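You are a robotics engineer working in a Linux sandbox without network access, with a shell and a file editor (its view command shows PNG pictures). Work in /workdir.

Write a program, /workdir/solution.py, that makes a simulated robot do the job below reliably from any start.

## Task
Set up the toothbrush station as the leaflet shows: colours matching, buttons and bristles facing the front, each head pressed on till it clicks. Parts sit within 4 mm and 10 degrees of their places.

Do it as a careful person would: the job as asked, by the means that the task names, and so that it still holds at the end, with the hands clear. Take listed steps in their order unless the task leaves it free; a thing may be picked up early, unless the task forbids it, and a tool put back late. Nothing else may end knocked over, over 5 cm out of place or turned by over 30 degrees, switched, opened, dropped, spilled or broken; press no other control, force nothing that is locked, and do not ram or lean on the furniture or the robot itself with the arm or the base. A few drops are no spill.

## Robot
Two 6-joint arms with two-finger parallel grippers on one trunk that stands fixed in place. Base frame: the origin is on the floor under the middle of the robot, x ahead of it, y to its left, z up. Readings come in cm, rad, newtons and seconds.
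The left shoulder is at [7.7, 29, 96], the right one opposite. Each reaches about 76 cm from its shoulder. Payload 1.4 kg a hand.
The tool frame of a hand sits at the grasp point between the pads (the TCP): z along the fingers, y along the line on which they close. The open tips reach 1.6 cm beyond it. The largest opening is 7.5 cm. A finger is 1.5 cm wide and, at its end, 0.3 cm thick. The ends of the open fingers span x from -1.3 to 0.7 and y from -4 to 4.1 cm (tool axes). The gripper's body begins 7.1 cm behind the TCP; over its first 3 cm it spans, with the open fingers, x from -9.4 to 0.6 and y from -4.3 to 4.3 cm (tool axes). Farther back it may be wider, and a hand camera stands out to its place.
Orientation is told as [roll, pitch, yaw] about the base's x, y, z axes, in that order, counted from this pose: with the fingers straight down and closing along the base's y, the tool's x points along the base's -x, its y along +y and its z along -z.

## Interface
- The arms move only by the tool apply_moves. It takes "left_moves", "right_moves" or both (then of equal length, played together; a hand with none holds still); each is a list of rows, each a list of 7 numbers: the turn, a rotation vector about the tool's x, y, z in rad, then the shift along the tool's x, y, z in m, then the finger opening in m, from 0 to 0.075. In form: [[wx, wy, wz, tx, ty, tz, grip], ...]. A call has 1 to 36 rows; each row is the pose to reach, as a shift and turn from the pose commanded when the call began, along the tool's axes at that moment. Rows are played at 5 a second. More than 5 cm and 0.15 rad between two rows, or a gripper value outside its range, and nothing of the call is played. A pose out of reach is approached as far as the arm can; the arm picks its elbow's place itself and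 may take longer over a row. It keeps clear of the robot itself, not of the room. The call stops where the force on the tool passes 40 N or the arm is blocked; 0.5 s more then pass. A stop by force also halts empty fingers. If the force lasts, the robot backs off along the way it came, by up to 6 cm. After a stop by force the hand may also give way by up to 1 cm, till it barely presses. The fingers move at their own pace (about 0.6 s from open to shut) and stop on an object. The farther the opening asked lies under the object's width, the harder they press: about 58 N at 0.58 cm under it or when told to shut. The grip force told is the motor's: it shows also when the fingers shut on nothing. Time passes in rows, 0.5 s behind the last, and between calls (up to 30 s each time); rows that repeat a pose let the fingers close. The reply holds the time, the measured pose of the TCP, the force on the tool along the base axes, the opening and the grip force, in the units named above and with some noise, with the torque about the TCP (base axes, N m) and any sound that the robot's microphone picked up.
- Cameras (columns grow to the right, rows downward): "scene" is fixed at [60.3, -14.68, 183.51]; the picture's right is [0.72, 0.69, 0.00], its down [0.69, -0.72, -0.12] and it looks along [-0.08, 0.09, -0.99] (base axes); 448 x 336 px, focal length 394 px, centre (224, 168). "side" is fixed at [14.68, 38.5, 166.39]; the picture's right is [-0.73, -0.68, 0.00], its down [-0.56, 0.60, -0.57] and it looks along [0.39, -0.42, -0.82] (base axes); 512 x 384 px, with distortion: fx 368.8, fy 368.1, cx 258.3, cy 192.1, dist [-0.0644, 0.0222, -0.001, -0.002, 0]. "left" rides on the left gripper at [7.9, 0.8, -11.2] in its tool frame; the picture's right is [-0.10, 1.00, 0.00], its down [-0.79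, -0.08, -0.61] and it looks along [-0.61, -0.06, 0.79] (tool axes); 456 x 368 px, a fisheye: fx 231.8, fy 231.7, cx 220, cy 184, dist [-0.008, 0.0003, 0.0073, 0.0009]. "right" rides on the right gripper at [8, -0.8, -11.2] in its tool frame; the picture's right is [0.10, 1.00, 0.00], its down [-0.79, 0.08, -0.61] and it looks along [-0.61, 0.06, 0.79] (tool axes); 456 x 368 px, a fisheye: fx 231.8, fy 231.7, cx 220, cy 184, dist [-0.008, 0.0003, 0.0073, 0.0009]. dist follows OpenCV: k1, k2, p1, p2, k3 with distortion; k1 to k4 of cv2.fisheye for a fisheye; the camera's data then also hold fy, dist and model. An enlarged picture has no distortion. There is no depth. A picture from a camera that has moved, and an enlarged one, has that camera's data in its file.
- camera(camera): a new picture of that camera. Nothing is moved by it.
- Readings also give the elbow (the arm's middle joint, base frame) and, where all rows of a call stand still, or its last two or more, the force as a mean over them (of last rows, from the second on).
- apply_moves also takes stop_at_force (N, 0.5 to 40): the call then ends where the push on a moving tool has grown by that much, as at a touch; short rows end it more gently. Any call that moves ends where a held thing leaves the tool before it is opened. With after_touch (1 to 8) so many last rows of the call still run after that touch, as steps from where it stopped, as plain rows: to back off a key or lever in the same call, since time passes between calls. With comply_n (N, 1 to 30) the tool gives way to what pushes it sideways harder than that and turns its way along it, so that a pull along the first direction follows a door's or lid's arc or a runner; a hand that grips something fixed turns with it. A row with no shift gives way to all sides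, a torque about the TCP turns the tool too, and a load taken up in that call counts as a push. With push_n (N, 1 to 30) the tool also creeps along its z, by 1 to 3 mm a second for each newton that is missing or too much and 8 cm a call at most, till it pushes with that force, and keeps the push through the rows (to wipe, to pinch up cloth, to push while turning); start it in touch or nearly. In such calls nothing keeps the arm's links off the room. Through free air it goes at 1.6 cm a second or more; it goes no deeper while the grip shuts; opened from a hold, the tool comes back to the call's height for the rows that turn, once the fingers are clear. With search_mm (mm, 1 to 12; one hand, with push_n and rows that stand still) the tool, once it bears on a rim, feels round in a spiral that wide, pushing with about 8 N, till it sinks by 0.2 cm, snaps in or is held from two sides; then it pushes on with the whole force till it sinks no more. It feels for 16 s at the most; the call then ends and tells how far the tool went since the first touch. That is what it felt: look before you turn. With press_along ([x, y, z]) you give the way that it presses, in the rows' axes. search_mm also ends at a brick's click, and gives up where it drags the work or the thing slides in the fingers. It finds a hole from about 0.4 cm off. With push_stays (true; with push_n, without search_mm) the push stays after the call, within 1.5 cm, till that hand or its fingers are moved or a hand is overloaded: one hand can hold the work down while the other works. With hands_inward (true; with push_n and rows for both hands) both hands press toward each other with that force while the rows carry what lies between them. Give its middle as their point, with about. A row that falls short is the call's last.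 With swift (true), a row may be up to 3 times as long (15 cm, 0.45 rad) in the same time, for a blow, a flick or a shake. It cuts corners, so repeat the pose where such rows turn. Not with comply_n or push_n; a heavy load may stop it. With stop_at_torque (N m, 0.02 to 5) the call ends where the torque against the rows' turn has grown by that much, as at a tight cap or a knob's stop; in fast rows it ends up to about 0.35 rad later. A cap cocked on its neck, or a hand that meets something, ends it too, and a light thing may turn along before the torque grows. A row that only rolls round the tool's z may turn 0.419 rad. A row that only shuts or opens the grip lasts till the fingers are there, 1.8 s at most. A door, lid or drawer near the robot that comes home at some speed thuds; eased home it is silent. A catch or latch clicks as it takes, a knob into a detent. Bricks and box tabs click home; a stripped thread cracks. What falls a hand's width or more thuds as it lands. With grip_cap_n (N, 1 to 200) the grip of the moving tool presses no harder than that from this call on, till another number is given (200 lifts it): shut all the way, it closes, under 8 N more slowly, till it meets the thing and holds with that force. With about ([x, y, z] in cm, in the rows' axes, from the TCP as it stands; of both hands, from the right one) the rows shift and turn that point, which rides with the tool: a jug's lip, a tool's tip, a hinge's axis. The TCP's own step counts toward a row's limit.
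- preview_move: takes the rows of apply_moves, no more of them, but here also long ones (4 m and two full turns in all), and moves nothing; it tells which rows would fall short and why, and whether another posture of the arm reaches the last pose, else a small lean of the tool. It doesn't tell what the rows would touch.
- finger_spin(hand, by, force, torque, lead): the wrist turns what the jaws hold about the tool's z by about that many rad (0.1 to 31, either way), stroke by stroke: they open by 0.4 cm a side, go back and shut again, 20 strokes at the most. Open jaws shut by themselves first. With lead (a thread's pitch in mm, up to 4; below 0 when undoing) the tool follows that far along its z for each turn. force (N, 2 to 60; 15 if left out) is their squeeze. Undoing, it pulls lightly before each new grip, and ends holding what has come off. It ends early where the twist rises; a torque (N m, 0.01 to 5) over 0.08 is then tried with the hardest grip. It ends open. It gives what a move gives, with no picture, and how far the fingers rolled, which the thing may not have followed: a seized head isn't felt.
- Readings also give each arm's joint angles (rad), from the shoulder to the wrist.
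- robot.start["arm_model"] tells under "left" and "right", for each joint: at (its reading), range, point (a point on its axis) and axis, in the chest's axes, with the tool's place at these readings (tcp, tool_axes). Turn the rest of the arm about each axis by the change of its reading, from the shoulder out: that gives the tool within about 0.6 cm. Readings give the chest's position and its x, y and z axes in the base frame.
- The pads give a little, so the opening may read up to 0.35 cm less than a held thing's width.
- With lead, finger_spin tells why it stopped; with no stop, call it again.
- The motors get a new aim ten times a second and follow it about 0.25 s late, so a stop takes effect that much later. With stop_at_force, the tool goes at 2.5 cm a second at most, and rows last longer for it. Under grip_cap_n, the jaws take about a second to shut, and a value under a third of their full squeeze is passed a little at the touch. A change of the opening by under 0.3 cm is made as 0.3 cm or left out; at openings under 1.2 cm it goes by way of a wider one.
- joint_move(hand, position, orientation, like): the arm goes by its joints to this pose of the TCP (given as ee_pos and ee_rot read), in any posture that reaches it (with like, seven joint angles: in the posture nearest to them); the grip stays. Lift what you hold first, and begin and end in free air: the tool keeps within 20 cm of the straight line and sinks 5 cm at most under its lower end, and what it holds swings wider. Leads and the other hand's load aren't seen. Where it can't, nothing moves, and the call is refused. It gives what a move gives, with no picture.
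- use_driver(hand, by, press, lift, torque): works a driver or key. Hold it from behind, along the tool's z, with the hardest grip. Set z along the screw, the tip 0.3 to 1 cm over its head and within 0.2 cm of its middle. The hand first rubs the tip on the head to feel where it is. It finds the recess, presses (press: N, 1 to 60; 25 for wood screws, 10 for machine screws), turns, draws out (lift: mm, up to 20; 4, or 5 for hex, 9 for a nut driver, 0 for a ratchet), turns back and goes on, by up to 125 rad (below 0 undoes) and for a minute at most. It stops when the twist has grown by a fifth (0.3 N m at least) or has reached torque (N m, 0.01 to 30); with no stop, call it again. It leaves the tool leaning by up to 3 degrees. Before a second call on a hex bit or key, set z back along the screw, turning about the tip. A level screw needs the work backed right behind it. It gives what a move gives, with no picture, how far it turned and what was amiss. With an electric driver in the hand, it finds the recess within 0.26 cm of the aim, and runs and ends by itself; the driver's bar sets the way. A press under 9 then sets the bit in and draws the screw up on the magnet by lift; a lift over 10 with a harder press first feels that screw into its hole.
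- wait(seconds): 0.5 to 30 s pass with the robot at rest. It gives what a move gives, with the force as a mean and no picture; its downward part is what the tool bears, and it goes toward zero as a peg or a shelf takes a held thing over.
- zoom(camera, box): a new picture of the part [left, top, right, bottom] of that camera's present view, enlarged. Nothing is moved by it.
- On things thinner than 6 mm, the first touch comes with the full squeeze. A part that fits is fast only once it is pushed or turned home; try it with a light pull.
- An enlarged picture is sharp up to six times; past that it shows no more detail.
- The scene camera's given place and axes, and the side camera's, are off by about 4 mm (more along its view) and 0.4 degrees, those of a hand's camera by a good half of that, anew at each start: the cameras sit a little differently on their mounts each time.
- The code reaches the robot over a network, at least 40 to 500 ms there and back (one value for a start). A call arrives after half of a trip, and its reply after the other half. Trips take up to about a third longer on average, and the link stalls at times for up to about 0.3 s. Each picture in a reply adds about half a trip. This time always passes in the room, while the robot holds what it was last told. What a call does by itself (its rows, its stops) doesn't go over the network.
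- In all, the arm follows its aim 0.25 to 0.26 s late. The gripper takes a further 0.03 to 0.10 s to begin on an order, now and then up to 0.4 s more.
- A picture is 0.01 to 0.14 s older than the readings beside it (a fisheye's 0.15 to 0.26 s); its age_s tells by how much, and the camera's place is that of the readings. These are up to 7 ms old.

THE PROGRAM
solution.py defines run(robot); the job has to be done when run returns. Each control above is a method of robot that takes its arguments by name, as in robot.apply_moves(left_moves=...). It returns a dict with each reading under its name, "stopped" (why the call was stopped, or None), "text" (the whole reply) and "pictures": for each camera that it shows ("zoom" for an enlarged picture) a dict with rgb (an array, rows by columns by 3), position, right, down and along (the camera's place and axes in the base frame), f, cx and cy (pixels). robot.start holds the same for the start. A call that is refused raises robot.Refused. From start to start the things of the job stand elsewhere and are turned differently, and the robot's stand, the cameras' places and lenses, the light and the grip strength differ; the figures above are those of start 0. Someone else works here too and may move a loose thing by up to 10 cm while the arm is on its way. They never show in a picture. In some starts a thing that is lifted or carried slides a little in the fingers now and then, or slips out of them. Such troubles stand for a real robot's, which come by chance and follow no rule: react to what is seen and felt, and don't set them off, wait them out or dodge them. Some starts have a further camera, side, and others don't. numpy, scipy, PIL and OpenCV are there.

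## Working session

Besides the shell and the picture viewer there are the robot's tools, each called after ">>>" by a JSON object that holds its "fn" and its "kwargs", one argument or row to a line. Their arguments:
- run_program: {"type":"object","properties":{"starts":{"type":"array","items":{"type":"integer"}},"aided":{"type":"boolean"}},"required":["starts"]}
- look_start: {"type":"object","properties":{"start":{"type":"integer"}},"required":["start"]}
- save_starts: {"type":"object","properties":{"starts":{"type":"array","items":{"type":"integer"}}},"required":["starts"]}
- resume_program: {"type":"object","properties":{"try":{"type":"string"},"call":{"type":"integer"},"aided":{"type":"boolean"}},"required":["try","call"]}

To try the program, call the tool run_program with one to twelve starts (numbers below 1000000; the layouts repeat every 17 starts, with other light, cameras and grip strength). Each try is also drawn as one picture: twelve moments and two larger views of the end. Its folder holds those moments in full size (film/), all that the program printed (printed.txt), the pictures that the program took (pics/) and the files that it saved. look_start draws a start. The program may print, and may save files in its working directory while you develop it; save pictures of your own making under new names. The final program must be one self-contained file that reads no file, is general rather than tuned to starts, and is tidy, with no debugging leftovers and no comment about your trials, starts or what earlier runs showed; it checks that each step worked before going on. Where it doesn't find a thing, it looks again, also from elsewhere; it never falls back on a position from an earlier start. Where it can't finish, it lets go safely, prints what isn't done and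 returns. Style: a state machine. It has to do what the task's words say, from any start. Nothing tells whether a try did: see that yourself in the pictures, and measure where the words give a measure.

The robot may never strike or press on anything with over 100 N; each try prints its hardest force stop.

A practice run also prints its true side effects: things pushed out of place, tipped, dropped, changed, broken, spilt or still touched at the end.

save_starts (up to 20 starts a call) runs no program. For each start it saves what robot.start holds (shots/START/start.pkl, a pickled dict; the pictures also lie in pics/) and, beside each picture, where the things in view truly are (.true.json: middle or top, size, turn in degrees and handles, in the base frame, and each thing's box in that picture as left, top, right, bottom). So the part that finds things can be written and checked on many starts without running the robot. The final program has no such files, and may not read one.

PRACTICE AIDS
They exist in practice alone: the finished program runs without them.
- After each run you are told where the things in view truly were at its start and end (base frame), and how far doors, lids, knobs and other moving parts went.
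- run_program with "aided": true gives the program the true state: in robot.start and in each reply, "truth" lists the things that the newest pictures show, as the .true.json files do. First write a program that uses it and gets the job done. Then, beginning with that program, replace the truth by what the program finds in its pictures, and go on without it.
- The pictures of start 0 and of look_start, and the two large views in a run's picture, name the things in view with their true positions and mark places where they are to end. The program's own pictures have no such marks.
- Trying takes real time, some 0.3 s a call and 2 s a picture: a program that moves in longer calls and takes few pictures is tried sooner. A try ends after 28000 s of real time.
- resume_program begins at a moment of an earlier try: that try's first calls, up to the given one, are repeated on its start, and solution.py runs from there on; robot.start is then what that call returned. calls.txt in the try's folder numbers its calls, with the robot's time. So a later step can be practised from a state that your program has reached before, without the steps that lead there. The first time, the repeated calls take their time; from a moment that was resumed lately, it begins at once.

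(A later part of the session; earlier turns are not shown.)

```bash
cd /workdir; cat src/p4_arm.py src/p5_world.py
```

```text
# ---------------------------------------------------------------------- arms

JOINTS = [0, 1, 3, 4, 5, 6]
LINK_MASSES = np.array([0.0, 1.4, 1.0, 0.45, 0.35, 0.7])
FRICTION_LAG = np.radians([0.04, 0.22, 0.02, 0.66, 0.38, 0.38])
STIR = np.radians([0.02, 0.02, 0.03, 0.05, 0.05, 0.08])
OPEN = 7.5

# What the readings may be off by: the arm's foot, the joints' zeros, their sag per N m, the
# camera's mount, play in the joints, and a rest that changes slowly with the posture.
FOOT, ZEROS, SAG, MOUNT, PLAY, REST = (slice(k, k + 6) for k in range(0, 36, 6))
ARM_SPREAD = np.r_[0.7, 0.4, 0.4, np.radians([0.5, 1.3, 0.4]),
                   np.radians([0.4, 0.8, 1.3, 2.0, 2.0, 2.5]),
                   np.radians([0.01, 0.08, 0.15, 0.25, 0.35, 0.8]),
                   0.22, 0.22, 0.3, np.radians([0.3, 0.3, 0.3]),
                   np.radians([0.04, 0.03, 0.03, 0.05, 0.09, 0.09]),
                   0.08, 0.08, 0.08, np.radians([0.12, 0.12, 0.12])]


# A finger in the tool's axes: at each z, the x of its slanted edge and its thickness.
FINGER = np.array([(1.45, -0.9, 0.3), (0.8, -1.4, 0.5), (0, -2.0, 0.7), (-1, -2.75, 0.95),
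                   (-2, -3.5, 1.2), (-3.2, -4.9, 1.5), (-4.6, -6.7, 1.8), (-6.1, -9.4, 2.1)])
FINGER_BALLS = np.array([(x, thick / 2, z, thick / 2) for z, back, thick in FINGER for x in
                         np.linspace(back + thick / 2, 0.7 - thick / 2, int(3.7 - back / 3))])
PALM_BALLS = np.array([(x, y, -7.7, 1.4) for x in (-8.2, -6.3, -4.4, -2.5, -0.6) for y in (-3, -1, 1, 3)]
                      + [(-4.4, 0, z, 3.2) for z in (-10.5, -13, -15.5, -18)] + [(-8.3, 0, -10.3, 1.9)])
STALK_BALLS = np.array([(x, 0, -12, 0.7) for x in (-0.5, 1, 2.5, 4, 5.5, 7)] + [(8.5, 0, -12, 1.65)])
FINGERS = slice(0, 2 * len(FINGER_BALLS))


def tool_pose(reply, side):
    spin = Rotation.from_euler("xyz", reply[side + "_ee_rot"]).as_matrix()
    return Pose(reply[side + "_ee_pos"], spin @ FINGERS_DOWN)


class Arm:
    """One arm: its kinematics as read, their estimated errors, and its latest readings."""

    def __init__(self, start, side):
        model, chest = start["arm_model"][side], np.array(start["chest position"])
        self.side, self.sign = side, 1 if side == "left" else -1
        self.q0 = np.array(model["at"])[JOINTS]
        self.limits = np.array(model["range"])[JOINTS]
        self.points = np.array(model["point"])[JOINTS] + chest
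        self.axes = unit(np.array(model["axis"])[JOINTS])
        self.tool0 = Pose(model["tcp"] + chest,
                          Rotation.from_matrix(np.array(model["tool_axes"]).T).as_matrix())
        self.square_up()
        self.lens = start["pictures"][side]
        self.gains = white_balance(self.lens["rgb"])
        self.mount = tool_pose(start, side).inverse() @ camera_pose(self.lens)
        self.errors = np.zeros(len(ARM_SPREAD))
        self.errors[SAG] = np.radians([0, 0.04, 0.05, 0.3, 0.9, 0.3])
        self.q, self.grip = self.q0, OPEN
        self.read(start)
        self.anchor()

    def anchor(self):
        """Notes that the command lies where the arm is, as at the start and after a stop."""
        self.told, self.trend, self.bias = self.q, np.zeros(6), np.zeros(6)

    def square_up(self):
        """Restates the model with the wrist straight and its axes exactly square to each other."""
        straight = np.r_[self.q0[:4], np.pi / 2, self.q0[5]]
        (self.tool0, points, axes), self.q0 = self.chain(straight), straight
        axes[1:4] = unit(square_to(axes[1], axes[0]))
        axes[4] = unit(square_to(axes[4], axes[1]))
        axes[5] = unit(square_to(square_to(axes[5], axes[1]), axes[4]))
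        points[4:] = points[4] + dot(points[5] - points[4], axes[4]) * axes[4]
        self.points, self.axes = points[0] + square_to(points - points[0], axes[1]), axes

    def read(self, reply):
        """Takes in a reply's readings and returns how far each joint has moved."""
        q = self.solve(tool_pose(reply, self.side))
        moved, self.q = q - self.q, q
        self.opening = reply[self.side + "_opening"]
        self.force = np.array(reply.get(self.side + "_mean force", reply[self.side + "_force"]))
        return moved

    def chain(self, q):
        """The tool's pose, and each joint's point and axis, for ideal joints at q."""
        turns = turn(along(q - self.q0, self.axes))
        R, p = np.eye(3), np.zeros(3)
        points, axes = np.empty((2,) + q.shape + (3,))
        for i in range(6):
            points[..., i, :], axes[..., i, :] = R @ self.points[i] + p, R @ self.axes[i]
            R = R @ turns[..., i, :, :]
            p = points[..., i, :] - R @ self.points[i]
        return Pose(p, R) @ self.tool0, points, axes

    def solve(self, tool):
        """The ideal joint angles for a tool pose, elbow up. Beyond reach the elbow is straight."""
        (foot, shoulder, elbow, wrist, centre, _), axes = self.points, self.axes
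        moved = tool @ self.tool0.inverse()
        target = moved.out(centre) - foot
        swivel = angle_about(axes[0], centre - foot, target)
        back = turn(along(-swivel, axes[0]))
        R, hinge = back @ moved.R, axes[1]
        aside = np.arcsin(np.clip(dot(R @ axes[5], cross(axes[4], axes[5])), -1, 1))
        pitch = angle_about(hinge, axes[5], R @ axes[5])
        pitched = turn(along(pitch, hinge))
        roll = angle_about(R @ axes[5], pitched @ axes[4], R @ axes[4])
        span = turned(back, target) + foot - pitched @ (centre - wrist) - shoulder
        upper, fore = elbow - shoulder, wrist - elbow
        cos = (dot(span, span) - upper @ upper - fore @ fore) / (2 * norm(upper) * norm(fore))
        bend = np.arccos(np.clip(cos, -1, 1)) - angle_about(hinge, upper, fore)
        lift = angle_about(hinge, upper + turn(along(bend, hinge)) @ fore, span)
        q = self.q0 + np.stack([swivel, lift, bend, pitch - lift - bend, aside, roll], -1)
        return (q + np.pi) % (2 * np.pi) - np.pi

    def weights(self, q):
        """Roughly the torque (N m) that the arm's own weight puts on each joint."""
        tool, points, axes = self.chain(q)
        ends = np.concatenate([points[..., 1:, :], tool.p[..., None, :]], -2)
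        middles = points + np.array([0.5, 0.5, 0.5, 1, 0.2, 0.55])[:, None] * (ends - points)
        borne = np.triu(np.ones((6, 6))) * LINK_MASSES
        moment = borne @ middles - borne.sum(1)[:, None] * points
        return 0.098 * dot(axes, cross(moment, -EZ))

    def bent(self, q):
        return self.errors[ZEROS] + self.errors[PLAY] + self.errors[SAG] * self.weights(q)

    def foot(self):
        origin = Pose(self.points[0])
        return origin.nudged(self.errors[FOOT]) @ origin.inverse()

    def frames(self, q):
        """Where the tool and the joints truly are when the joints read q."""
        tool, points, _ = self.chain(q + self.bent(q))
        foot = self.foot()
        return (foot @ tool).nudged(self.errors[REST]), foot.out(points)

    def hand(self):
        return self.frames(self.q)[0]

    def hand_rates(self):
        """How the true tool pose changes with each error."""
        tool, points, axes = self.chain(self.q + self.bent(self.q))
        J = np.vstack([cross(axes, tool.p - points).T, axes.T])
        return np.hstack([lever(self.points[0], tool.p), J, J * self.weights(self.q),
                          np.zeros((6, 6)), J, np.eye(6)])

    def eye_in_hand(self):
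        return self.mount.nudged(self.errors[MOUNT])

    def joints_for(self, hand):
        """The readings at which the tool truly has this pose."""
        q = self.solve(self.foot().inverse() @ hand.nudged(-self.errors[REST]))
        return q - self.bent(q - self.bent(q))

    def leeway(self, q):
        """How far (rad) a posture is from the joints' ends and from a straight elbow."""
        ends = np.minimum(q - self.limits[:, 0], self.limits[:, 1] - q).min(-1)
        return np.minimum(ends, q[..., 2] - 0.42)

    def gripper_balls(self, opening):
        """The gripper as balls (x, y, z, radius) in the tool's axes; the last is the camera."""
        finger = FINGER_BALLS + (0, opening / 2, 0, 0)
        return np.vstack([finger, finger * (1, -1, 1, 1), PALM_BALLS,
                          STALK_BALLS + (0, self.mount.p[1], 0, 0)])

    @staticmethod
    def link_balls(joints):
        """The links as balls, from the shoulder to the wrist's motor: centres and radii."""
        foot, shoulder, elbow, wrist, centre, _ = np.moveaxis(joints, -2, 0)
        outward = unit(cross(cross(EZ, centre - foot), wrist - centre))
        centres = ([shoulder + k / 6 * (elbow - shoulder) for k in range(6)]
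                   + [elbow + k / 7 * (wrist - elbow) for k in range(8)] + [centre + 6.3 * outward])
        return np.stack(centres, -2), np.r_[[4.2] * 6, 5, 4.2, [3.6] * 5, 4.2, 4.1]

    def balls(self):
        """The whole arm as it stands: centres and radii."""
        (hand, joints), gripper = self.frames(self.q), self.gripper_balls(self.opening)
        centres, radii = self.link_balls(joints)
        return np.vstack([hand.out(gripper[:, :3]), centres]), np.r_[gripper[:, 3], radii]

    def hides(self, points, eye, margin=0.1):
        """Which points lie behind this arm, as the eye sees them."""
        centres, radii = self.balls()
        bulky = (radii > 0.65) & (norm(centres - eye) > 4)
        centres, way = centres[bulky] - eye, unit(points - eye)
        depth = way @ centres.T
        hidden = ((dot(centres, centres) - depth ** 2 < (radii[bulky] + 0.4) ** 2) & (depth > 0)
                  & (depth < norm(points - eye)[:, None])).any(1)
        hand = self.hand()
        way, eye = (points - eye) @ hand.R, hand.into(eye)
        for side in (-1, 1):
            normals = np.array([EX, EZ, [-0.8, 0, 0.6], -EZ, -side * EY, [0, side, 0.24]])
            limits = np.array([0.7, 1.6, 1.6, 7.1, -self.opening / 2, self.opening / 2 + 0.7])
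            rate = way @ normals.T
            t = (limits + margin - normals @ eye) / np.where(abs(rate) < 1e-9, 1e-9, rate)
            hidden |= np.where(rate < 0, t, 0).max(1) < np.where(rate >= 0, t, 1.03).min(1)
        return hidden

    def window(self, points):
        """The box in the fisheye picture whose enlargement shows these points."""
        at = (self.hand() @ self.eye_in_hand()).into(points)
        flat = np.clip(at[:, :2] / np.maximum(at[:, 2:], 1.0), (-1.2, -1.1), (1.2, 0.8))
        middle = (flat.min(0) + flat.max(0)) / 2
        half = np.maximum(np.ptp(flat, axis=0) / 2, 0.6 * max(np.ptp(flat, axis=0).max() / 2, 0.25))
        corners = middle + half * np.array([[(-1, -1), (-1, 1)], [(1, -1), (1, 1)]])
        radius = np.maximum(norm(corners), 1e-6)
        bent = along(self.lens["f"] * np.arctan(radius) / radius, corners) + (self.lens["cx"], self.lens["cy"])
        box = [bent[0, :, 0].max(), bent[:, 0, 1].max(), bent[1, :, 0].min(), bent[:, 1, 1].min()]
        return [int(round(v)) for v in np.clip(box, 0, self.lens["rgb"].shape[1::-1] * 2)]

# --------------------------------------------------------------------- world

class Body:
    """A rigid thing, placed relative to a parent: the table, a hand or another thing."""

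    def __init__(self, name, kind, shape, colour=None):
        self.name, self.kind, self.shape, self.colour = name, kind, shape, colour
        self.middle = LENGTH.get(kind, 0) / 2 * EZ
        self.parent, self.local, self.sure = None, Pose(), False
        self.solids = [part for part in shape if part.solid]
        self.skin = np.vstack([np.zeros((0, 3))] + [part.skin() for part in self.solids])

    def bounds(self, pose):
        corners = pose.out(np.vstack([part.corners for part in self.solids]))
        return corners.min(0), corners.max(0)

    def flip(self):
        return Pose(2 * self.middle, turn(np.pi * EX))

    def lookalikes(self):
        """Changes of its pose that leave its outline much the same."""
        spins = [Pose(R=yawed(a)) for a in (range(0, 360, 45) if self.kind in FACED else [0])]
        return spins + [self.flip() @ spin for spin in spins if not self.sure and self.kind in FACED + ("beaker",)]

    def nudge(self, twist):
        about = Pose(self.middle)
        self.local = (self.local @ about).nudged(twist) @ about.inverse()


def spread(shift, degrees, axes=np.eye(3)):
    """A pose's covariance from its standard deviations along the given axes."""
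    root = lever(np.zeros(3), np.zeros(3), axes) * np.r_[np.ones(3) * shift,
                                                         np.ones(3) * np.radians(degrees)]
    return root @ root.T


class World:
    """One Kalman filter over both arms' errors and the poses of all things."""

    def __init__(self, arms):
        self.arms, self.bodies, self.slots = arms, {}, {}
        self.cov = np.zeros((0, 0))
        self.rng = np.random.default_rng(0)
        for side in arms:
            self.reset(side, np.diag(ARM_SPREAD ** 2))

    def reset(self, name, cov):
        if name not in self.slots:
            self.slots[name] = slice(len(self.cov), len(self.cov) + len(cov))
            self.cov = np.pad(self.cov, (0, len(cov)))
        slot = self.slots[name]
        self.cov[slot] = self.cov[:, slot] = 0
        self.cov[slot, slot] = cov

    def loosen(self, name, cov):
        self.cov[self.slots[name], self.slots[name]] += cov

    def put(self, body, parent, local, cov):
        body.parent, body.local = parent, local
        self.bodies[body.name] = body
        self.reset(body.name, cov)

    def hand_over(self, name, parent):
        """Ties a thing to another parent, where it is and with all that is known about it."""
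        body, point = self.bodies[name], self.middle(name)
        A = lever(point, point, self.pose(parent).R).T @ (self.rates(name, point) - self.rates(parent, point))
        body.parent, body.local = parent, self.pose(parent).inverse() @ self.pose(name)
        slot, shared = self.slots[name], A @ self.cov
        self.cov[slot], self.cov[:, slot] = shared, shared.T
        self.cov[slot, slot] = shared @ A.T

    def forget(self, name):
        for child in [body for body in self.bodies.values() if body.parent == name]:
            self.forget(child.name)
        self.bodies.pop(name, None)

    def arm_moved(self, arm, moved):
        keep = np.ones(len(ARM_SPREAD))
        keep[PLAY] = np.exp(-np.maximum(abs(moved) - 0.001, 0) / 0.004)
        keep[REST] = np.exp(-(norm(moved) / 1.0) ** 1.5)
        slot = self.slots[arm.side]
        arm.errors *= keep
        self.cov[slot] *= keep[:, None]
        self.cov[:, slot] *= keep
        self.cov[slot, slot] += np.diag((1 - keep ** 2) * ARM_SPREAD ** 2)

    def pose(self, name):
        if name is None:
            return Pose()
        if name in self.arms:
            return self.arms[name].hand()
        return self.pose(self.bodies[name].parent) @ self.bodies[name].local

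    def middle(self, name):
        return self.pose(name).out(self.bodies[name].middle)

    def eye(self, arm):
        return arm.hand() @ arm.eye_in_hand()

    def parts(self):
        return [body for body in self.bodies.values() if body.kind in LENGTH]

    def rates(self, name, point):
        """How a thing's twist about a point changes with the state."""
        if name in self.arms:
            found = np.zeros((6, len(self.cov)))
            found[:, self.slots[name]] = lever(self.pose(name).p, point) @ self.arms[name].hand_rates()
            return found
        if name is None:
            return np.zeros((6, len(self.cov)))
        parent = self.bodies[name].parent
        found = self.rates(parent, point)
        found[:, self.slots[name]] += lever(self.middle(name), point, self.pose(parent).R)
        return found

    def seen_rates(self, name, arm):
        """How a thing's twist about its middle, as a hand's camera sees it, changes with the state."""
        point = self.middle(name)
        found = self.rates(name, point) - self.rates(arm.side, point)
        found[:, self.slots[arm.side]][:, MOUNT] -= lever(self.eye(arm).p, point, arm.hand().R)
        return found

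    def doubt(self, name, other, point):
        """The largest standard deviation (cm) of a point of one thing relative to another."""
        A = (self.rates(name, point) - self.rates(other, point))[:3]
        return float(np.sqrt(np.linalg.eigvalsh(A @ self.cov @ A.T)[-1]))

    def turn_doubt(self, name):
        """The standard deviations (degrees) of a thing's turn about its own axes."""
        A = self.pose(name).R.T @ self.rates(name, self.middle(name))[3:]
        return np.degrees(np.sqrt(np.diag(A @ self.cov @ A.T)))

    def apply(self, step):
        for side, arm in self.arms.items():
            arm.errors += step[self.slots[side]]
        for name, body in self.bodies.items():
            body.nudge(step[self.slots[name]])

    def update(self, model, information, pull, floor=0.0):
        """An iterated Kalman step. model() gives the offset from the measurement and its rates;
        the measurement's cost is offset.information.offset / 2 - pull.offset."""
        total = np.zeros(len(self.cov))
        for _ in range(4):
            offset, A = model()
            PA = self.cov @ A.T
            blend = np.linalg.inv(np.eye(len(A)) + information @ (A @ PA + floor))
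            step = PA @ blend @ (pull - information @ (offset - A @ total)) - total
            self.apply(step)
            total += step
            if abs(A @ step).max() < 0.02:
                break
        self.cov -= PA @ blend @ information @ PA.T
        self.cov = (self.cov + self.cov.T) / 2

    def visible_edges(self, picture, body, pose):
        """The edges of a thing at this pose that nothing known hides, and how many it has in all."""
        eye = picture.eye.p
        own_eye = pose.into(eye)
        step = np.clip(6 * norm(own_eye - body.middle) / picture.f, 0.12, 1.0)
        parts = []
        for part in body.shape:
            edges = part.edges(own_eye, step)
            for other in body.shape if part.solid else ():
                if other.solid and len(edges):
                    edges = edges[~other.hides(edges.place, own_eye, -0.04)]
            parts.append(edges)
        edges = Edges.join(parts).placed(pose)
        whole = len(edges)
        edges = edges[picture.shows(edges.place)]
        return edges[~self.hidden(edges.place, eye, [body.name])], whole

    def hidden(self, points, eye, but, arms=None):
        """Which points lie behind an arm or a known thing, as the eye sees them."""
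        hidden = np.zeros(len(points), bool)
        if not len(points):
            return hidden
        for arm in self.arms.values() if arms is None else arms:
            hidden |= arm.hides(points, eye)
        way = unit(points - eye)
        for other in self.bodies.values():
            if other.name not in but and other.kind != "leaflet":
                pose = self.pose(other.name)
                for part in other.solids:
                    if norm(square_to(pose.out(part.centre) - eye, way)).min() < part.size + 0.1:
                        hidden |= part.hides(pose.into(points), pose.into(eye), 0.1)
        return hidden

    def search(self, picture, edges, middle, prior):
        """The twist, within the prior, that best lays the edges over their colours."""
        edges = edges[self.rng.permutation(len(edges))[:120]]
        at, normal, _ = picture.across(edges)
        J = np.stack([(picture.project(edges.place + 1e-3 * (e[:3] + cross(e[3:], edges.place - middle)))
                       - at) / 1e-3 for e in np.eye(6)], 2)
        root = np.linalg.cholesky(prior + 1e-12 * np.eye(6))
        J = np.float32(J @ root)
        mean, shape = np.zeros(6), 1.3 * np.eye(6)
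        radius = norm(at - at.mean(0)).mean()
        for _ in range(7):
            scatter = np.sqrt(((np.einsum("nd,ndk->nk", normal, J) @ shape) ** 2).sum(1).mean())
            if scatter < 1.2:
                break
            blur = np.clip(0.25 * scatter, 1.0, max(0.2 * radius, 2.0))
            tried = mean + self.rng.normal(size=(900, 6)) @ shape.T
            where = at + (np.float32(tried) @ J.reshape(-1, 6).T).reshape(len(tried), -1, 2)
            score = 0.5 * ramp(picture.edge_distance(where, normal), 2 * blur + 0.5, 0).sum(1)
            score -= 0.002 * len(edges) * (tried ** 2).sum(1)
            for colour in set(edges.colour) - {"any"}:
                image, k = cv2.GaussianBlur(picture.match(colour), (0, 0), blur), edges.colour == colour
                gap = (blur + 1) * normal[k]
                score += (picture.sample(image, where[:, k] - gap)
                          - picture.sample(image, where[:, k] + gap)).sum(1)
            best = tried[np.argsort(-score)[:30]]
            mean = best[:10].mean(0)
            shape = np.linalg.cholesky(1.4 * np.cov(best.T) + 1e-6 * np.eye(6))
        return root @ mean

    def match(self, picture, body, pose, prior):
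        """Fits a thing's edges to a picture, beginning at a pose with a prior covariance."""
        about = Pose(body.middle)
        first = now = pose @ about
        edges, whole = self.visible_edges(picture, body, pose)
        if len(edges) < 12:
            return Match()
        variances, axes = np.linalg.eigh(prior[3:, 3:])
        shrink = np.eye(6)
        shrink[3:, 3:] = axes * np.minimum(1, 0.4 / np.sqrt(variances)) @ axes.T
        prior = shrink @ prior @ shrink.T
        now = now.nudged(self.search(picture, edges, now.p, prior))
        stiffness = np.zeros((7, 7))
        stiffness[:6, :6], stiffness[6, 6] = np.linalg.inv(prior + 1e-12 * np.eye(6)), 1 / 0.3 ** 2
        for reach in (6, 4, 3, 2):
            edges, whole = self.visible_edges(picture, body, now @ about.inverse())
            if len(edges) < 12:
                return Match()
            offset, sharp, fits, blended, rate = picture.find_edges(edges, reach)
            J = np.c_[rate, cross(edges.place - now.p, rate), np.ones(len(rate))]
            noise = np.hypot(0.5, 0.02 * norm(rate))
            drift, x = np.r_[first.to(now), 0], np.zeros(7)
            for gate in (3 * reach, 1.5 * reach, reach, 0.7 * reach):
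                miss = offset - J @ x
                weight = np.maximum(1 - (miss / (gate * np.maximum(noise, 1))) ** 2, 0) ** 2
                weight *= sharp * (0.2 + 0.8 * fits)
                JW = J.T * weight / noise ** 2 * min(1, 60 / len(edges))
                x = np.linalg.solve(JW @ J + stiffness, JW @ offset - stiffness @ drift)
            now = now.nudged(x[:6])
        information, pull = JW @ J, JW @ (offset - J[:, :6] @ x[:6])
        grow = information[:6, 6] / (information[6, 6] + stiffness[6, 6])
        good = (sharp * fits > 0.3) & (abs(offset - J @ x) < 2 * noise)
        drift = first.to(now)
        return Match(now, information[:6, :6] - np.outer(grow, information[6, :6]), pull[:6] - grow * pull[6],
                     edges[good | ~blended], good[good | ~blended], whole, np.sqrt(drift @ stiffness[:6, :6] @ drift))

    def floor(self, arm, name):
        """The covariance that is left when a thing has been seen well."""
        way = self.middle(name) - self.eye(arm).p
        floor = spread(0.008 + 0.0003 * norm(way), 0.3 if self.bodies[name].kind in LENGTH else 0.06)
        floor[:3, :3] += (0.008 if self.bodies[name].kind == "ring" else 0.002) ** 2 * np.outer(way, way)
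        return floor

    def measure(self, picture, arm, name, jump=None):
        """Refines a known thing from a picture; the match tells whether it was there. If it fits
        badly, it is also sought as far off as jump, a covariance in its parent's axes, allows."""
        body, pose, picture.eye = self.bodies[name], self.pose(name), self.eye(arm)
        A = self.seen_rates(name, arm)
        prior = A @ self.cov @ A.T + self.floor(arm, name)
        found = self.match(picture, body, pose, prior)
        vague = not body.sure or (body.kind in FACED and self.turn_doubt(name)[2] > 15)
        if jump is None and vague and body.kind in LENGTH:
            return found
        if jump is not None and (found.quality < 0.85 or vague):
            axes = lever(pose.p, pose.p, self.pose(body.parent).R)
            changes = [Pose()] + (body.lookalikes() if vague or not (found.ok or body.parent in self.arms) else [Pose()])
            others = [self.match(picture, body, pose @ change, prior + axes @ jump @ axes.T) for change in changes]
            best = int(np.argmax([other.merit - 1e6 * (not other.ok) for other in others]))
            if others[best].ok and others[best].merit > found.merit + (1 if vague else 4 + 0.25 * len(found.edges)):
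                found, body.local = others[best], body.local @ changes[best]
                self.loosen(name, jump)
        if found.ok:
            self.absorb(picture, arm, name, found)
        return found

    def absorb(self, picture, arm, name, found):
        seen, about = picture.eye.inverse() @ found.middle, Pose(self.bodies[name].middle)

        def model():
            return (self.eye(arm) @ seen).to(self.pose(name) @ about), self.seen_rates(name, arm)
        self.update(model, found.information, found.pull, self.floor(arm, name))
        picture.eye = self.eye(arm)


class Match:
    """How a thing's edges fitted a picture."""

    def __init__(self, middle=None, information=None, pull=None, edges=(), good=(), whole=1, surprise=0.0):
        self.middle, self.information, self.pull = middle, information, pull
        self.edges, self.good, self.surprise = edges, good, surprise
        count = int(np.sum(good))
        self.quality, self.merit = count / max(len(edges), 1), 2 * count - len(edges)
        self.ok = count >= 12 and self.quality >= 0.58 and surprise < 7
        self.clear = self.ok and count >= 24 and self.quality >= 0.68
        self.absent = len(edges) >= max(25, 0.3 * whole) and self.quality < 0.35
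```

```bash
cd /workdir; cat src/p6_plan.py src/p7_rig.py
```

```text
# ------------------------------------------------------------------ planning

ROBOT_BODY = Block([-60, -50, 0], [17, 50, 93])
SIDE_ROOM = 56.0
FAR = 3.0

# For each kind of part: the heights on its axis where it may be held, the best of them, how far
# beyond the TCP its axis then lies, and by how much the fingers open to take it.
HOLDS = {"handle": ((4.3, 5.4, 6.5, 7.5, 8.7, 9.9), 7.0, 0.3, 2.0),
         "ring": ((0.5,), 0.5, 1.0, 2.0),
         "head": ((1.5, 2.0, 2.4), 1.8, 0.6, 2.2),
         "timer": ((2.5, 4.3, 6.0, 7.4), 6.5, 0.2, 2.0),
         "beaker": ((3.0, 4.4, 5.8, 7.0), 5.8, 0.0, 1.9)}
PITCHES = np.arange(-150, 151, 5)
YAWS = np.arange(-180, 180, 10)
BACK_OFF = 4.5
RELEASE = 1.2
LIFT = 3.2


def shape_distance(body, points):
    return np.min([part.distance(points) for part in body.solids], 0)


class Grasps:
    """The ways to hold a part: poses of the hand in the part's axes, by hold and by yaw."""

    def __init__(self, body, arm):
        heights, best, depth, spare = HOLDS[body.kind]
        self.width, self.opening = WIDTH[body.kind], WIDTH[body.kind] + spare
        style, height, pitch, yaw = combinations(range(3), heights, PITCHES, YAWS)
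        R, cos, sin = aim(pitch, yaw), np.cos(np.radians(pitch)), np.sin(np.radians(pitch))
        # Style 0 holds it deep in the pads. The others use the very tips, which then stay clear
        # of what it rests on: 1 if it lies, 2 if it is a ring that stands.
        overlap = min(0.8, self.width / 2 - 0.32)
        depth = np.choose(style, [depth, 1.6 + (np.maximum(0.9 * cos, -0.7 * cos) - overlap)
                                  / np.maximum(abs(sin), 0.1), 1.25])
        height = np.where(style == 2, 0.18 + 0.35 * cos + np.maximum(0.7 * sin, -0.9 * sin), height)
        self.hands = Pose(along(height, EZ) - along(depth, R[..., 2]), R)
        fits = np.choose(style, [True, (abs(sin) > 0.7) & (self.width < 3), (cos > 0.4) & (body.kind == "ring")])
        self.cost = np.where(fits, (0.15 * (height - best)) ** 2 + ramp(abs(pitch), 55, 150)
                             + 0.1 * (pitch < 0) + 0.4 * (style > 0), np.inf)
        shut, wide = arm.gripper_balls(self.width), arm.gripper_balls(self.width + RELEASE)
        shut[FINGERS.stop:, 3] += 0.6
        for balls, back in ((shut, 0), (wide, 1), (wide, 2)):
            live = np.flatnonzero(np.isfinite(self.cost))
            points = self.hands[live].out(balls[:, :3] - back * EZ)
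            self.cost[live[(shape_distance(body, points) - balls[:, 3]).min(1) < -0.03]] = np.inf


class Planner:
    """Finds postures and paths that keep the arms clear of everything known."""

    def __init__(self, world):
        self.world, self.grasps = world, {}
        self.rng = np.random.default_rng(0)

    def other(self, arm):
        return self.world.arms["right" if arm.side == "left" else "left"]

    def load(self, arm):
        return next((b for b in self.world.bodies.values() if b.parent == arm.side), None)

    def room_gaps(self, centres, radii, skip=()):
        """How far each ball is from the table and the things on it, up to FAR."""
        world = self.world
        gaps = np.minimum(centres[..., 2] - world.pose("table").p[2], SIDE_ROOM - abs(centres[..., 1]))
        gaps, radii = np.minimum(gaps - radii, FAR), np.broadcast_to(radii, gaps.shape)
        for body in world.bodies.values():
            if body.name in skip or body.parent in world.arms or not body.solids:
                continue
            pose = world.pose(body.name)
            low, high = (corner + FAR * k for corner, k in zip(body.bounds(pose), (-1, 1)))
            close = np.nonzero((centres[..., 2] - radii < high[2]) & (centres[..., 1] - radii < high[1])
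                               & (centres[..., 1] + radii > low[1]) & (centres[..., 0] + radii > low[0]))
            points, sizes, found = pose.into(centres[close]), radii[close], gaps[close]
            for part in body.solids if len(points) else ():
                near = np.flatnonzero(norm(points - part.centre) < part.size + sizes + found)
                found[near] = np.minimum(found[near], part.distance(points[near]) - sizes[near])
            gaps[close] = found
        return gaps

    def room(self, arm, q, opening, skip=(), passing=False):
        """For each posture: the room that the arm has, as a share of what it should have.
        On the way it should have more, and its load and the other arm count as well."""
        hands, joints = arm.frames(q)
        balls, (links, link_radii) = arm.gripper_balls(opening), arm.link_balls(joints)
        if passing and self.load(arm):
            skin = self.load(arm).local.out(self.load(arm).skin)
            balls = np.vstack([np.c_[skin, np.zeros(len(skin))], balls])
        centres = np.concatenate([links[:, 7:], hands.out(balls[:, :3])], 1)
        radii = np.r_[link_radii[7:], balls[:, 3]]
        wish = np.interp(radii, (0.15, 1.0, 4.0), (1.5, 1.8, 2.8) if passing else (0.5, 1.2, 2.5))
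        gaps = np.minimum(self.room_gaps(centres, radii, skip), ROBOT_BODY.distance(centres) - radii)
        ends = np.stack([centres[:, -1], hands.p], 1)
        room = np.minimum((gaps / wish).min(1), norm(ends[:, :, None] - links[:, None, :13]).min((1, 2)) - 7)
        if passing:
            theirs, their_radii = self.other(arm).balls()
            mine, bulky = (radii > 1.3) | (radii < 0.2), (their_radii > 1.3) | (their_radii < 0.2)
            apart = norm(centres[:, mine, None] - theirs[bulky]) - radii[mine, None] - their_radii[bulky]
            room = np.minimum(room, apart.min((1, 2)) / 4 - 0.25)
        return room

    # ---- paths

    def route(self, arm, goal, opening):
        """The corners of a clear path in joint space from where the arm is to a posture."""
        ends = np.array([arm.q, goal])
        first, last = self.room(arm, ends, opening, passing=True)
        if last < 0:
            return None
        for corners in self.detours(arm, ends):
            path = between(corners, 0.03)
            tools = arm.chain(path)[0]
            way = np.r_[0, np.cumsum(norm(np.diff(tools.p, axis=0)))]
            least = np.minimum(first + 0.06 * way, last + 0.06 * (way[-1] - way)) - 0.08
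            if (self.room(arm, path, opening, passing=True) > np.minimum(least, 0.9)).all():
                return corners[1:]
        return None

    def detours(self, arm, ends):
        """Paths between two postures: the straight one, then ones by ever wider ways round."""
        yield ends
        hands = arm.frames(ends)[0]
        for size in (3, 5, 8, 12, 18, 25):
            rises = [size * EZ, size * (EZ - 0.6 * EX), size * (0.7 * EZ - 0.7 * hands.axis)]
            rises += list(size * (0.6 * EZ + 0.6 * self.rng.normal(size=(8, 2, 3))))
            for rise in rises:
                vias = arm.joints_for(hands.shifted(rise))
                vias = vias[arm.leeway(vias) > 0]
                for chosen in [vias[k:k + 1] for k in range(len(vias))] + [vias] * (len(vias) == 2):
                    yield np.vstack([ends[0], chosen, ends[1]])
        for _ in range(60):
            vias = ends + self.rng.normal(size=(2, 6)) * 0.25 - (0, 0.35, 0, 0, 0, 0)
            if arm.leeway(vias).min() > 0:
                yield np.vstack([ends[0], vias, ends[1]])

    # ---- views

    def vantages(self, arm, points, distance, cost_of_way, but, lowest):
        """Postures from which the arm's camera sees these points, the best first, with the hand
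        and its camera above the height lowest. cost_of_way judges the way the camera looks."""
        target = points.mean(0)
        pitch, yaw, aside, scale = combinations(np.arange(-10, 101, 11), np.arange(-96, 97, 12),
                                                (-0.45, 0, 0.45), (0.8, 1, 1.3, 1.7))
        R = aim(pitch, yaw)
        way = turned(R, unit(np.c_[0 * aside - 0.25, aside, 0 * aside + 0.97]))
        eyes = target - along(distance * scale, way)
        hands = Pose(eyes - R @ arm.mount.p, R)
        q = arm.joints_for(hands)
        allowed = (arm.leeway(q) > 0.08) & (np.minimum(eyes[:, 2], hands.p[:, 2]) > lowest)
        cost = np.where(allowed, cost_of_way(way) + abs(np.log(scale)) + 0.4 * abs(aside)
                        + 0.08 * norm(q - arm.q), np.inf)
        order = np.argsort(cost)[:np.isfinite(cost).sum()]
        for batch in np.split(order, range(60, len(order), 60)) if len(order) else ():
            for i in batch[self.room(arm, q[batch], arm.grip, passing=True) > 1]:
                if self.world.hidden(points, eyes[i], but, [self.other(arm)]).mean() < 0.25:
                    yield q[i]

    # ---- grasps

    def stance_cost(self, arm, body, hands, opening, lift=LIFT):
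        """What it costs to take or leave a part with the hand at each of these poses: to go
        between there and above it with the part, and between there and behind it without."""
        width = WIDTH[body.kind]
        stations = [(0 * EZ, 0, opening), (lift * EZ, 0, width), (0 * EZ, BACK_OFF, opening),
                    (0 * EZ, BACK_OFF / 3, opening), (lift / 2 * EZ, 0, width)]
        cost = 3 * hands.R[:, 2, 1] ** 2 + np.where(hands.axis[:, 2] > 0.2, np.inf, 0)
        cost[(arm.leeway(arm.solve(hands)) < -0.1) | (abs(hands.R[:, 2, 1]) > 0.6)] = np.inf
        postures = np.zeros((len(stations), len(cost), 6))
        for k, (rise, back, _) in enumerate(stations):
            live = np.flatnonzero(np.isfinite(cost))
            postures[k, live] = arm.joints_for(hands[live].shifted(rise - back * hands.axis[live]))
            leeway = arm.leeway(postures[k, live])
            cost[live] += np.where(leeway > 0.04, 0.3 * ramp(leeway, 0.5, 0) ** 2, np.inf)
        for k, (_, _, apart) in enumerate(stations):
            live = np.flatnonzero(np.isfinite(cost))
            room = self.room(arm, postures[k, live], apart, [body.name]) if len(live) else live
            cost[live] += np.where(room > 0.25, ramp(room, 1.1, 0) ** 2, np.inf)
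        return cost

    def ways_to_hold(self, body, arm):
        if (body.kind, arm.side) not in self.grasps:
            self.grasps[body.kind, arm.side] = Grasps(body, arm)
        return self.grasps[body.kind, arm.side]

    def grasp_costs(self, arm, body, pose, taking, lift=LIFT):
        """The cost of each way to hold a part at this pose, by hold and by yaw."""
        grasps = self.ways_to_hold(body, arm)
        cost, live = grasps.cost / 2, np.flatnonzero(np.isfinite(grasps.cost))
        cost[live] += self.stance_cost(arm, body, pose @ grasps.hands[live],
                                       grasps.opening if taking else grasps.width + RELEASE, lift)
        return cost.reshape(-1, len(YAWS))

    def staging_costs(self, arm, body, stages, costs, taking):
        """For each of some poses of a part: the cheapest way to hold it there, with its cost."""
        grasps, costs = self.ways_to_hold(body, arm), costs.flatten()
        live, balls = np.flatnonzero(np.isfinite(costs)), arm.gripper_balls(grasps.opening)
        hands = stages[0] @ grasps.hands[live]
        lowest = (hands.out(balls[:, :3])[..., 2] - balls[:, 3]).min(1) - stages[0].out(body.skin)[:, 2].min()
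        costs[live] += np.where((hands.axis[:, 2] < -0.3) & (lowest > 0.15), 6 * hands.R[:, 2, 1] ** 2, np.inf)
        jumbled = costs + self.rng.uniform(0, 0.7, len(costs))
        best = np.argsort(jumbled)[:min(14, np.isfinite(costs).sum())]
        found = np.full((len(stages.p), len(best) + 1), np.inf)
        if len(best):
            stage, way = combinations(range(len(stages.p)), best)
            found[:, :-1] = (costs[way] + self.stance_cost(
                arm, body, stages[stage] @ grasps.hands[way],
                grasps.opening if taking else grasps.width + RELEASE)).reshape(len(found), -1)
        return found.min(1), np.r_[best, 0][found.argmin(1)]

    @staticmethod
    def attitudes(body, grasp):
        """The ways a part may be put down from a grasp: standing, and lying under the hand."""
        side = unit(cross(EZ, grasp.R[:, 1]))
        up = -side * np.sign(side @ grasp.axis + 1e-6)
        return ([np.eye(3)] * (body.kind != "handle")
                + [np.array([EZ, cross(up, EZ), up])] * (body.kind != "ring"))

    def stages(self, body, attitude, spots, count):
        """Free poses for a part in this attitude, turned any way, on some of these spots."""
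        poses = Pose(spots[self.rng.integers(len(spots), size=4 * count)],
                     yawed(self.rng.uniform(0, 360, 4 * count)) @ attitude)
        lowest = (body.skin @ attitude[2]).min()
        poses = poses.shifted(-square_to(poses.R @ body.middle, EZ) - lowest * EZ)
        skin = poses.out(body.skin)
        floor, skin[..., 2] = skin[..., 2].min(1), np.maximum(skin[..., 2], skin[..., 2].min(1)[:, None] + 1)
        board = self.world.pose("board")
        inside = (abs(board.into(skin)[..., :2]) < np.array(BOARD_HALF) - 0.7).all((1, 2))
        free = self.room_gaps(skin, 0, [body.name]).min(1) > 0.95
        return poses[np.flatnonzero(free & (inside | (floor < board.p[2] - 0.5)))[:count]]

    def transfer(self, body, goal, turn_cost, spots, lift, aside=False):
        """The next move that brings a part toward a goal: an arm, the hand's pose in the part's
        axes, and where to put it down on the way (None: at the goal, unless it is to go aside).
        turn_cost says what it costs, by YAWS, to leave it turned at the goal. None if there is
        no such move."""
        arms, pose = list(self.world.arms.values()), self.world.pose(body.name)
        take = [self.grasp_costs(arm, body, pose, True) for arm in arms]
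        leave = [self.grasp_costs(arm, body, goal, False, lift) for arm in arms]
        leave = [np.min([np.roll(costs, -yaw // 10, 1) + extra for yaw, extra in zip(YAWS, turn_cost)], 0)
                 for costs in leave]
        options = [(np.inf if aside else (a + b).min(), arm, (a + b).argmin(), None)
                   for arm, a, b in zip(arms, take, leave)]
        if min(option[0] for option in options) > 2.5:
            for arm, costs in zip(arms, take):
                options += self.staged_options(arm, body, costs, leave, spots)
        cost, arm, way, stage = min(options, key=lambda option: option[0])
        return (arm, self.ways_to_hold(body, arm).hands[way], stage) if cost < np.inf else None

    def staged_options(self, arm, body, take, leave, spots):
        """Moves that put a part down, standing or lying, where a hand can take it to the goal."""
        if not np.isfinite(take.min()):
            return []
        options = []
        for attitude in self.attitudes(body, self.ways_to_hold(body, arm).hands[take.argmin()]):
            stages = self.stages(body, attitude, spots, 250)
            if not len(stages.p):
                continue
            first, way = self.staging_costs(arm, body, stages, take, False)
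            order = np.argsort(first)[:min(150, np.isfinite(first).sum())]
            for helper, costs in zip(self.world.arms.values(), leave) if len(order) else ():
                total = 1.5 + first[order] + self.staging_costs(helper, body, stages[order], costs, True)[0]
                best = order[total.argmin()]
                options.append((total.min(), arm, way[best], stages[best]))
        return options

    def resting_place(self, arm, body, spots):
        """A free pose in which the arm can put down the part that it holds, or None."""
        grasp = body.local.inverse()
        stages = Pose.join([self.stages(body, attitude, spots, 300) for attitude in self.attitudes(body, grasp)])
        cost = self.stance_cost(arm, body, stages @ grasp, WIDTH[body.kind] + RELEASE)
        cost += 0.02 * norm(stages.p - arm.hand().p) + (stages.axis[:, 2] < 0.5)
        return stages[cost.argmin()] if np.isfinite(cost).any() else None

# ----------------------------------------------------------------------- rig

# How far a thing may be from where it is thought to be: in the fingers, and elsewhere.
SLIP = spread([0.5, 0.03, 0.5], [2, 8, 2])
SHIFT = spread(0.5, 7)


class Setback(Exception):
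    """A step has not gone as planned."""


class Rig:
    """The robot's two arms and cameras, with the world as it is known."""

    def __init__(self, robot):
        self.robot = robot
        self.arms = {side: Arm(robot.start, side) for side in ("left", "right")}
        self.world = World(self.arms)
        self.planner = Planner(self.world)

    # ---- moving

    def send(self, arm, rows, **how):
        rows = np.c_[turn_of(rows.R), rows.p / 100, np.full(len(rows.p), arm.grip / 100)]
        try:
            reply = self.robot.apply_moves(**{arm.side + "_moves": rows.round(6).tolist()}, **how)
        except self.robot.Refused as refusal:
            raise Setback("a move of the %s arm was refused: %s" % (arm.side, refusal)) from None
        self.world.arm_moved(arm, arm.read(reply))
        if reply["stopped"]:
            arm.anchor()
            raise Setback(reply["stopped"])
        return reply

    def play(self, arm, postures, free=True, **how):
        """Moves through joint postures, one a row, leading each joint by its friction's lag.
        What a free move falls short by is made up for in the next ones."""
        aims, before = [], arm.q
        for step in np.diff(np.vstack([arm.q, postures]), axis=0):
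            arm.trend = np.clip(arm.trend + step / STIR, -1, 1)
            aims.append(arm.trend * FRICTION_LAG + arm.bias)
        aims = postures + np.array(aims)
        reply = self.send(arm, arm.chain(arm.told)[0].inverse() @ arm.chain(aims)[0], **how)
        arm.told, short = aims[-1], postures[-1] - arm.q
        if free and abs(short).max() > 0.08:
            arm.anchor()
            raise Setback("the %s arm did not get where it was sent" % arm.side)
        if free:
            arm.bias += short * (0.4 + 0.5 * ramp(norm(arm.q - before), 0.05, 0.5))
        return reply

    def stay(self, arm, rows=2, **how):
        return self.send(arm, Pose(np.zeros((rows, 3))), **how)

    def set_grip(self, arm, opening, force=200):
        arm.grip = opening
        self.stay(arm, grip_cap_n=force)

    def follow(self, arm, corners, pace=3.5, **how):
        """Goes by straight lines in joint space through postures, at up to pace cm a row."""
        path = between(np.vstack([arm.q, corners]), 0.02)
        tools = arm.chain(path)[0]
        steps = tools[:-1].to(tools[1:])
        size = np.maximum(norm(steps[:, :3]) / pace, norm(steps[:, 3:]) / min(0.11, 0.04 * pace))
        way = np.r_[0, np.cumsum(size + 1e-9)]
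        count = int(way[-1]) + 2
        marks = np.r_[(np.arange(1, count) - 0.5) / (count - 1), 1, 1] * way[-1]
        postures = np.array([np.interp(marks, way, joint) for joint in path.T]).T
        for rows in np.array_split(postures, len(postures) // 34 + 1):
            self.play(arm, rows, **how)

    def glide(self, arm, hand, pace=1.0, **how):
        """Moves the hand on a straight line to a pose."""
        self.follow(arm, arm.joints_for(line(arm.hand(), hand, 1.0)), pace, **how)

    def settle(self, arm, hand, within, tries):
        """Closes the gap that friction leaves between the hand and a pose."""
        for _ in range(tries):
            miss = arm.hand().to(hand)
            if norm(miss[:3]) < within and norm(miss[3:]) < within / 8:
                break
            self.play(arm, np.tile(arm.joints_for(hand), (2, 1)))

    def travel(self, arm, q, grip=None):
        """Goes to a posture by a clear path, with the other arm out of the way if need be."""
        opening = max(arm.opening, grip or 0)
        route = self.planner.route(arm, q, opening)
        other = self.planner.other(arm)
        if route is None and norm(other.q - self.parking(other)) > 0.1:
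            way = self.planner.route(other, self.parking(other), other.opening)
            if way is not None:
                self.follow(other, way)
                route = self.planner.route(arm, q, opening)
        if route is None:
            raise Setback("there is no clear path for the %s arm" % arm.side)
        load, arm.grip = self.planner.load(arm), arm.grip if grip is None else grip
        self.follow(arm, route, 2.5 if load else 3.5)
        if load:
            self.world.loosen(load.name, spread([0.06, 0.01, 0.06], [0.2, 0.8, 0.2]))

    @staticmethod
    def parking(arm):
        return arm.solve(Pose([28, arm.sign * 42, 105], aim(20, arm.sign * 25)))

    def park(self, arm):
        if norm(arm.q - self.parking(arm)) > 0.1:
            self.travel(arm, self.parking(arm))

    # ---- looking

    def view(self, arm, points, distance, cost_of_way, but=(), lowest=0.0):
        """Brings a camera to where it sees these points. False if there is no such place."""
        for q in itertools.islice(self.planner.vantages(arm, points, distance, cost_of_way, but, lowest), 4):
            route = self.planner.route(arm, q, arm.opening)
            if route is not None:
                self.follow(arm, route)
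                return True
        return False

    def look(self, arm, points):
        """An enlarged picture of these points from a hand's camera."""
        data = self.robot.zoom(camera=arm.side, box=arm.window(points))["pictures"]["zoom"]
        picture = Picture(data, arm.gains)
        q = arm.solve(picture.eye @ arm.mount.inverse())
        self.world.arm_moved(arm, q - arm.q)
        arm.q, picture.eye = q, self.world.eye(arm)
        return picture

    def see(self, arm, names, margin=1.0, points=None):
        """Pictures some things, or these points of them, and measures them. Returns their matches."""
        world = self.world
        if points is None:
            points = np.vstack([world.pose(name).out(world.bodies[name].skin) for name in names])
        margin += min(2.5 * world.doubt(names[0], arm.side, points.mean(0)), 3)
        return self.measure(arm, self.look(arm, star(points[:, None], margin).reshape(-1, 3)), names)

    def measure(self, arm, picture, names):
        """Refines all that a picture shows. A part that is missing from it is no longer sure."""
        world, matches = self.world, {}
        bodies = [world.bodies["station"], world.bodies["board"]]
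        for body in bodies + sorted(world.parts(), key=lambda part: part.name not in names):
            jump = None if body.name not in names else SLIP if body.parent in self.arms else SHIFT
            matches[body.name] = world.measure(picture, arm, body.name, jump)
            if matches[body.name].absent and body.kind in LENGTH and body.parent not in self.arms:
                body.sure = False
        return [matches[name] for name in names]
```

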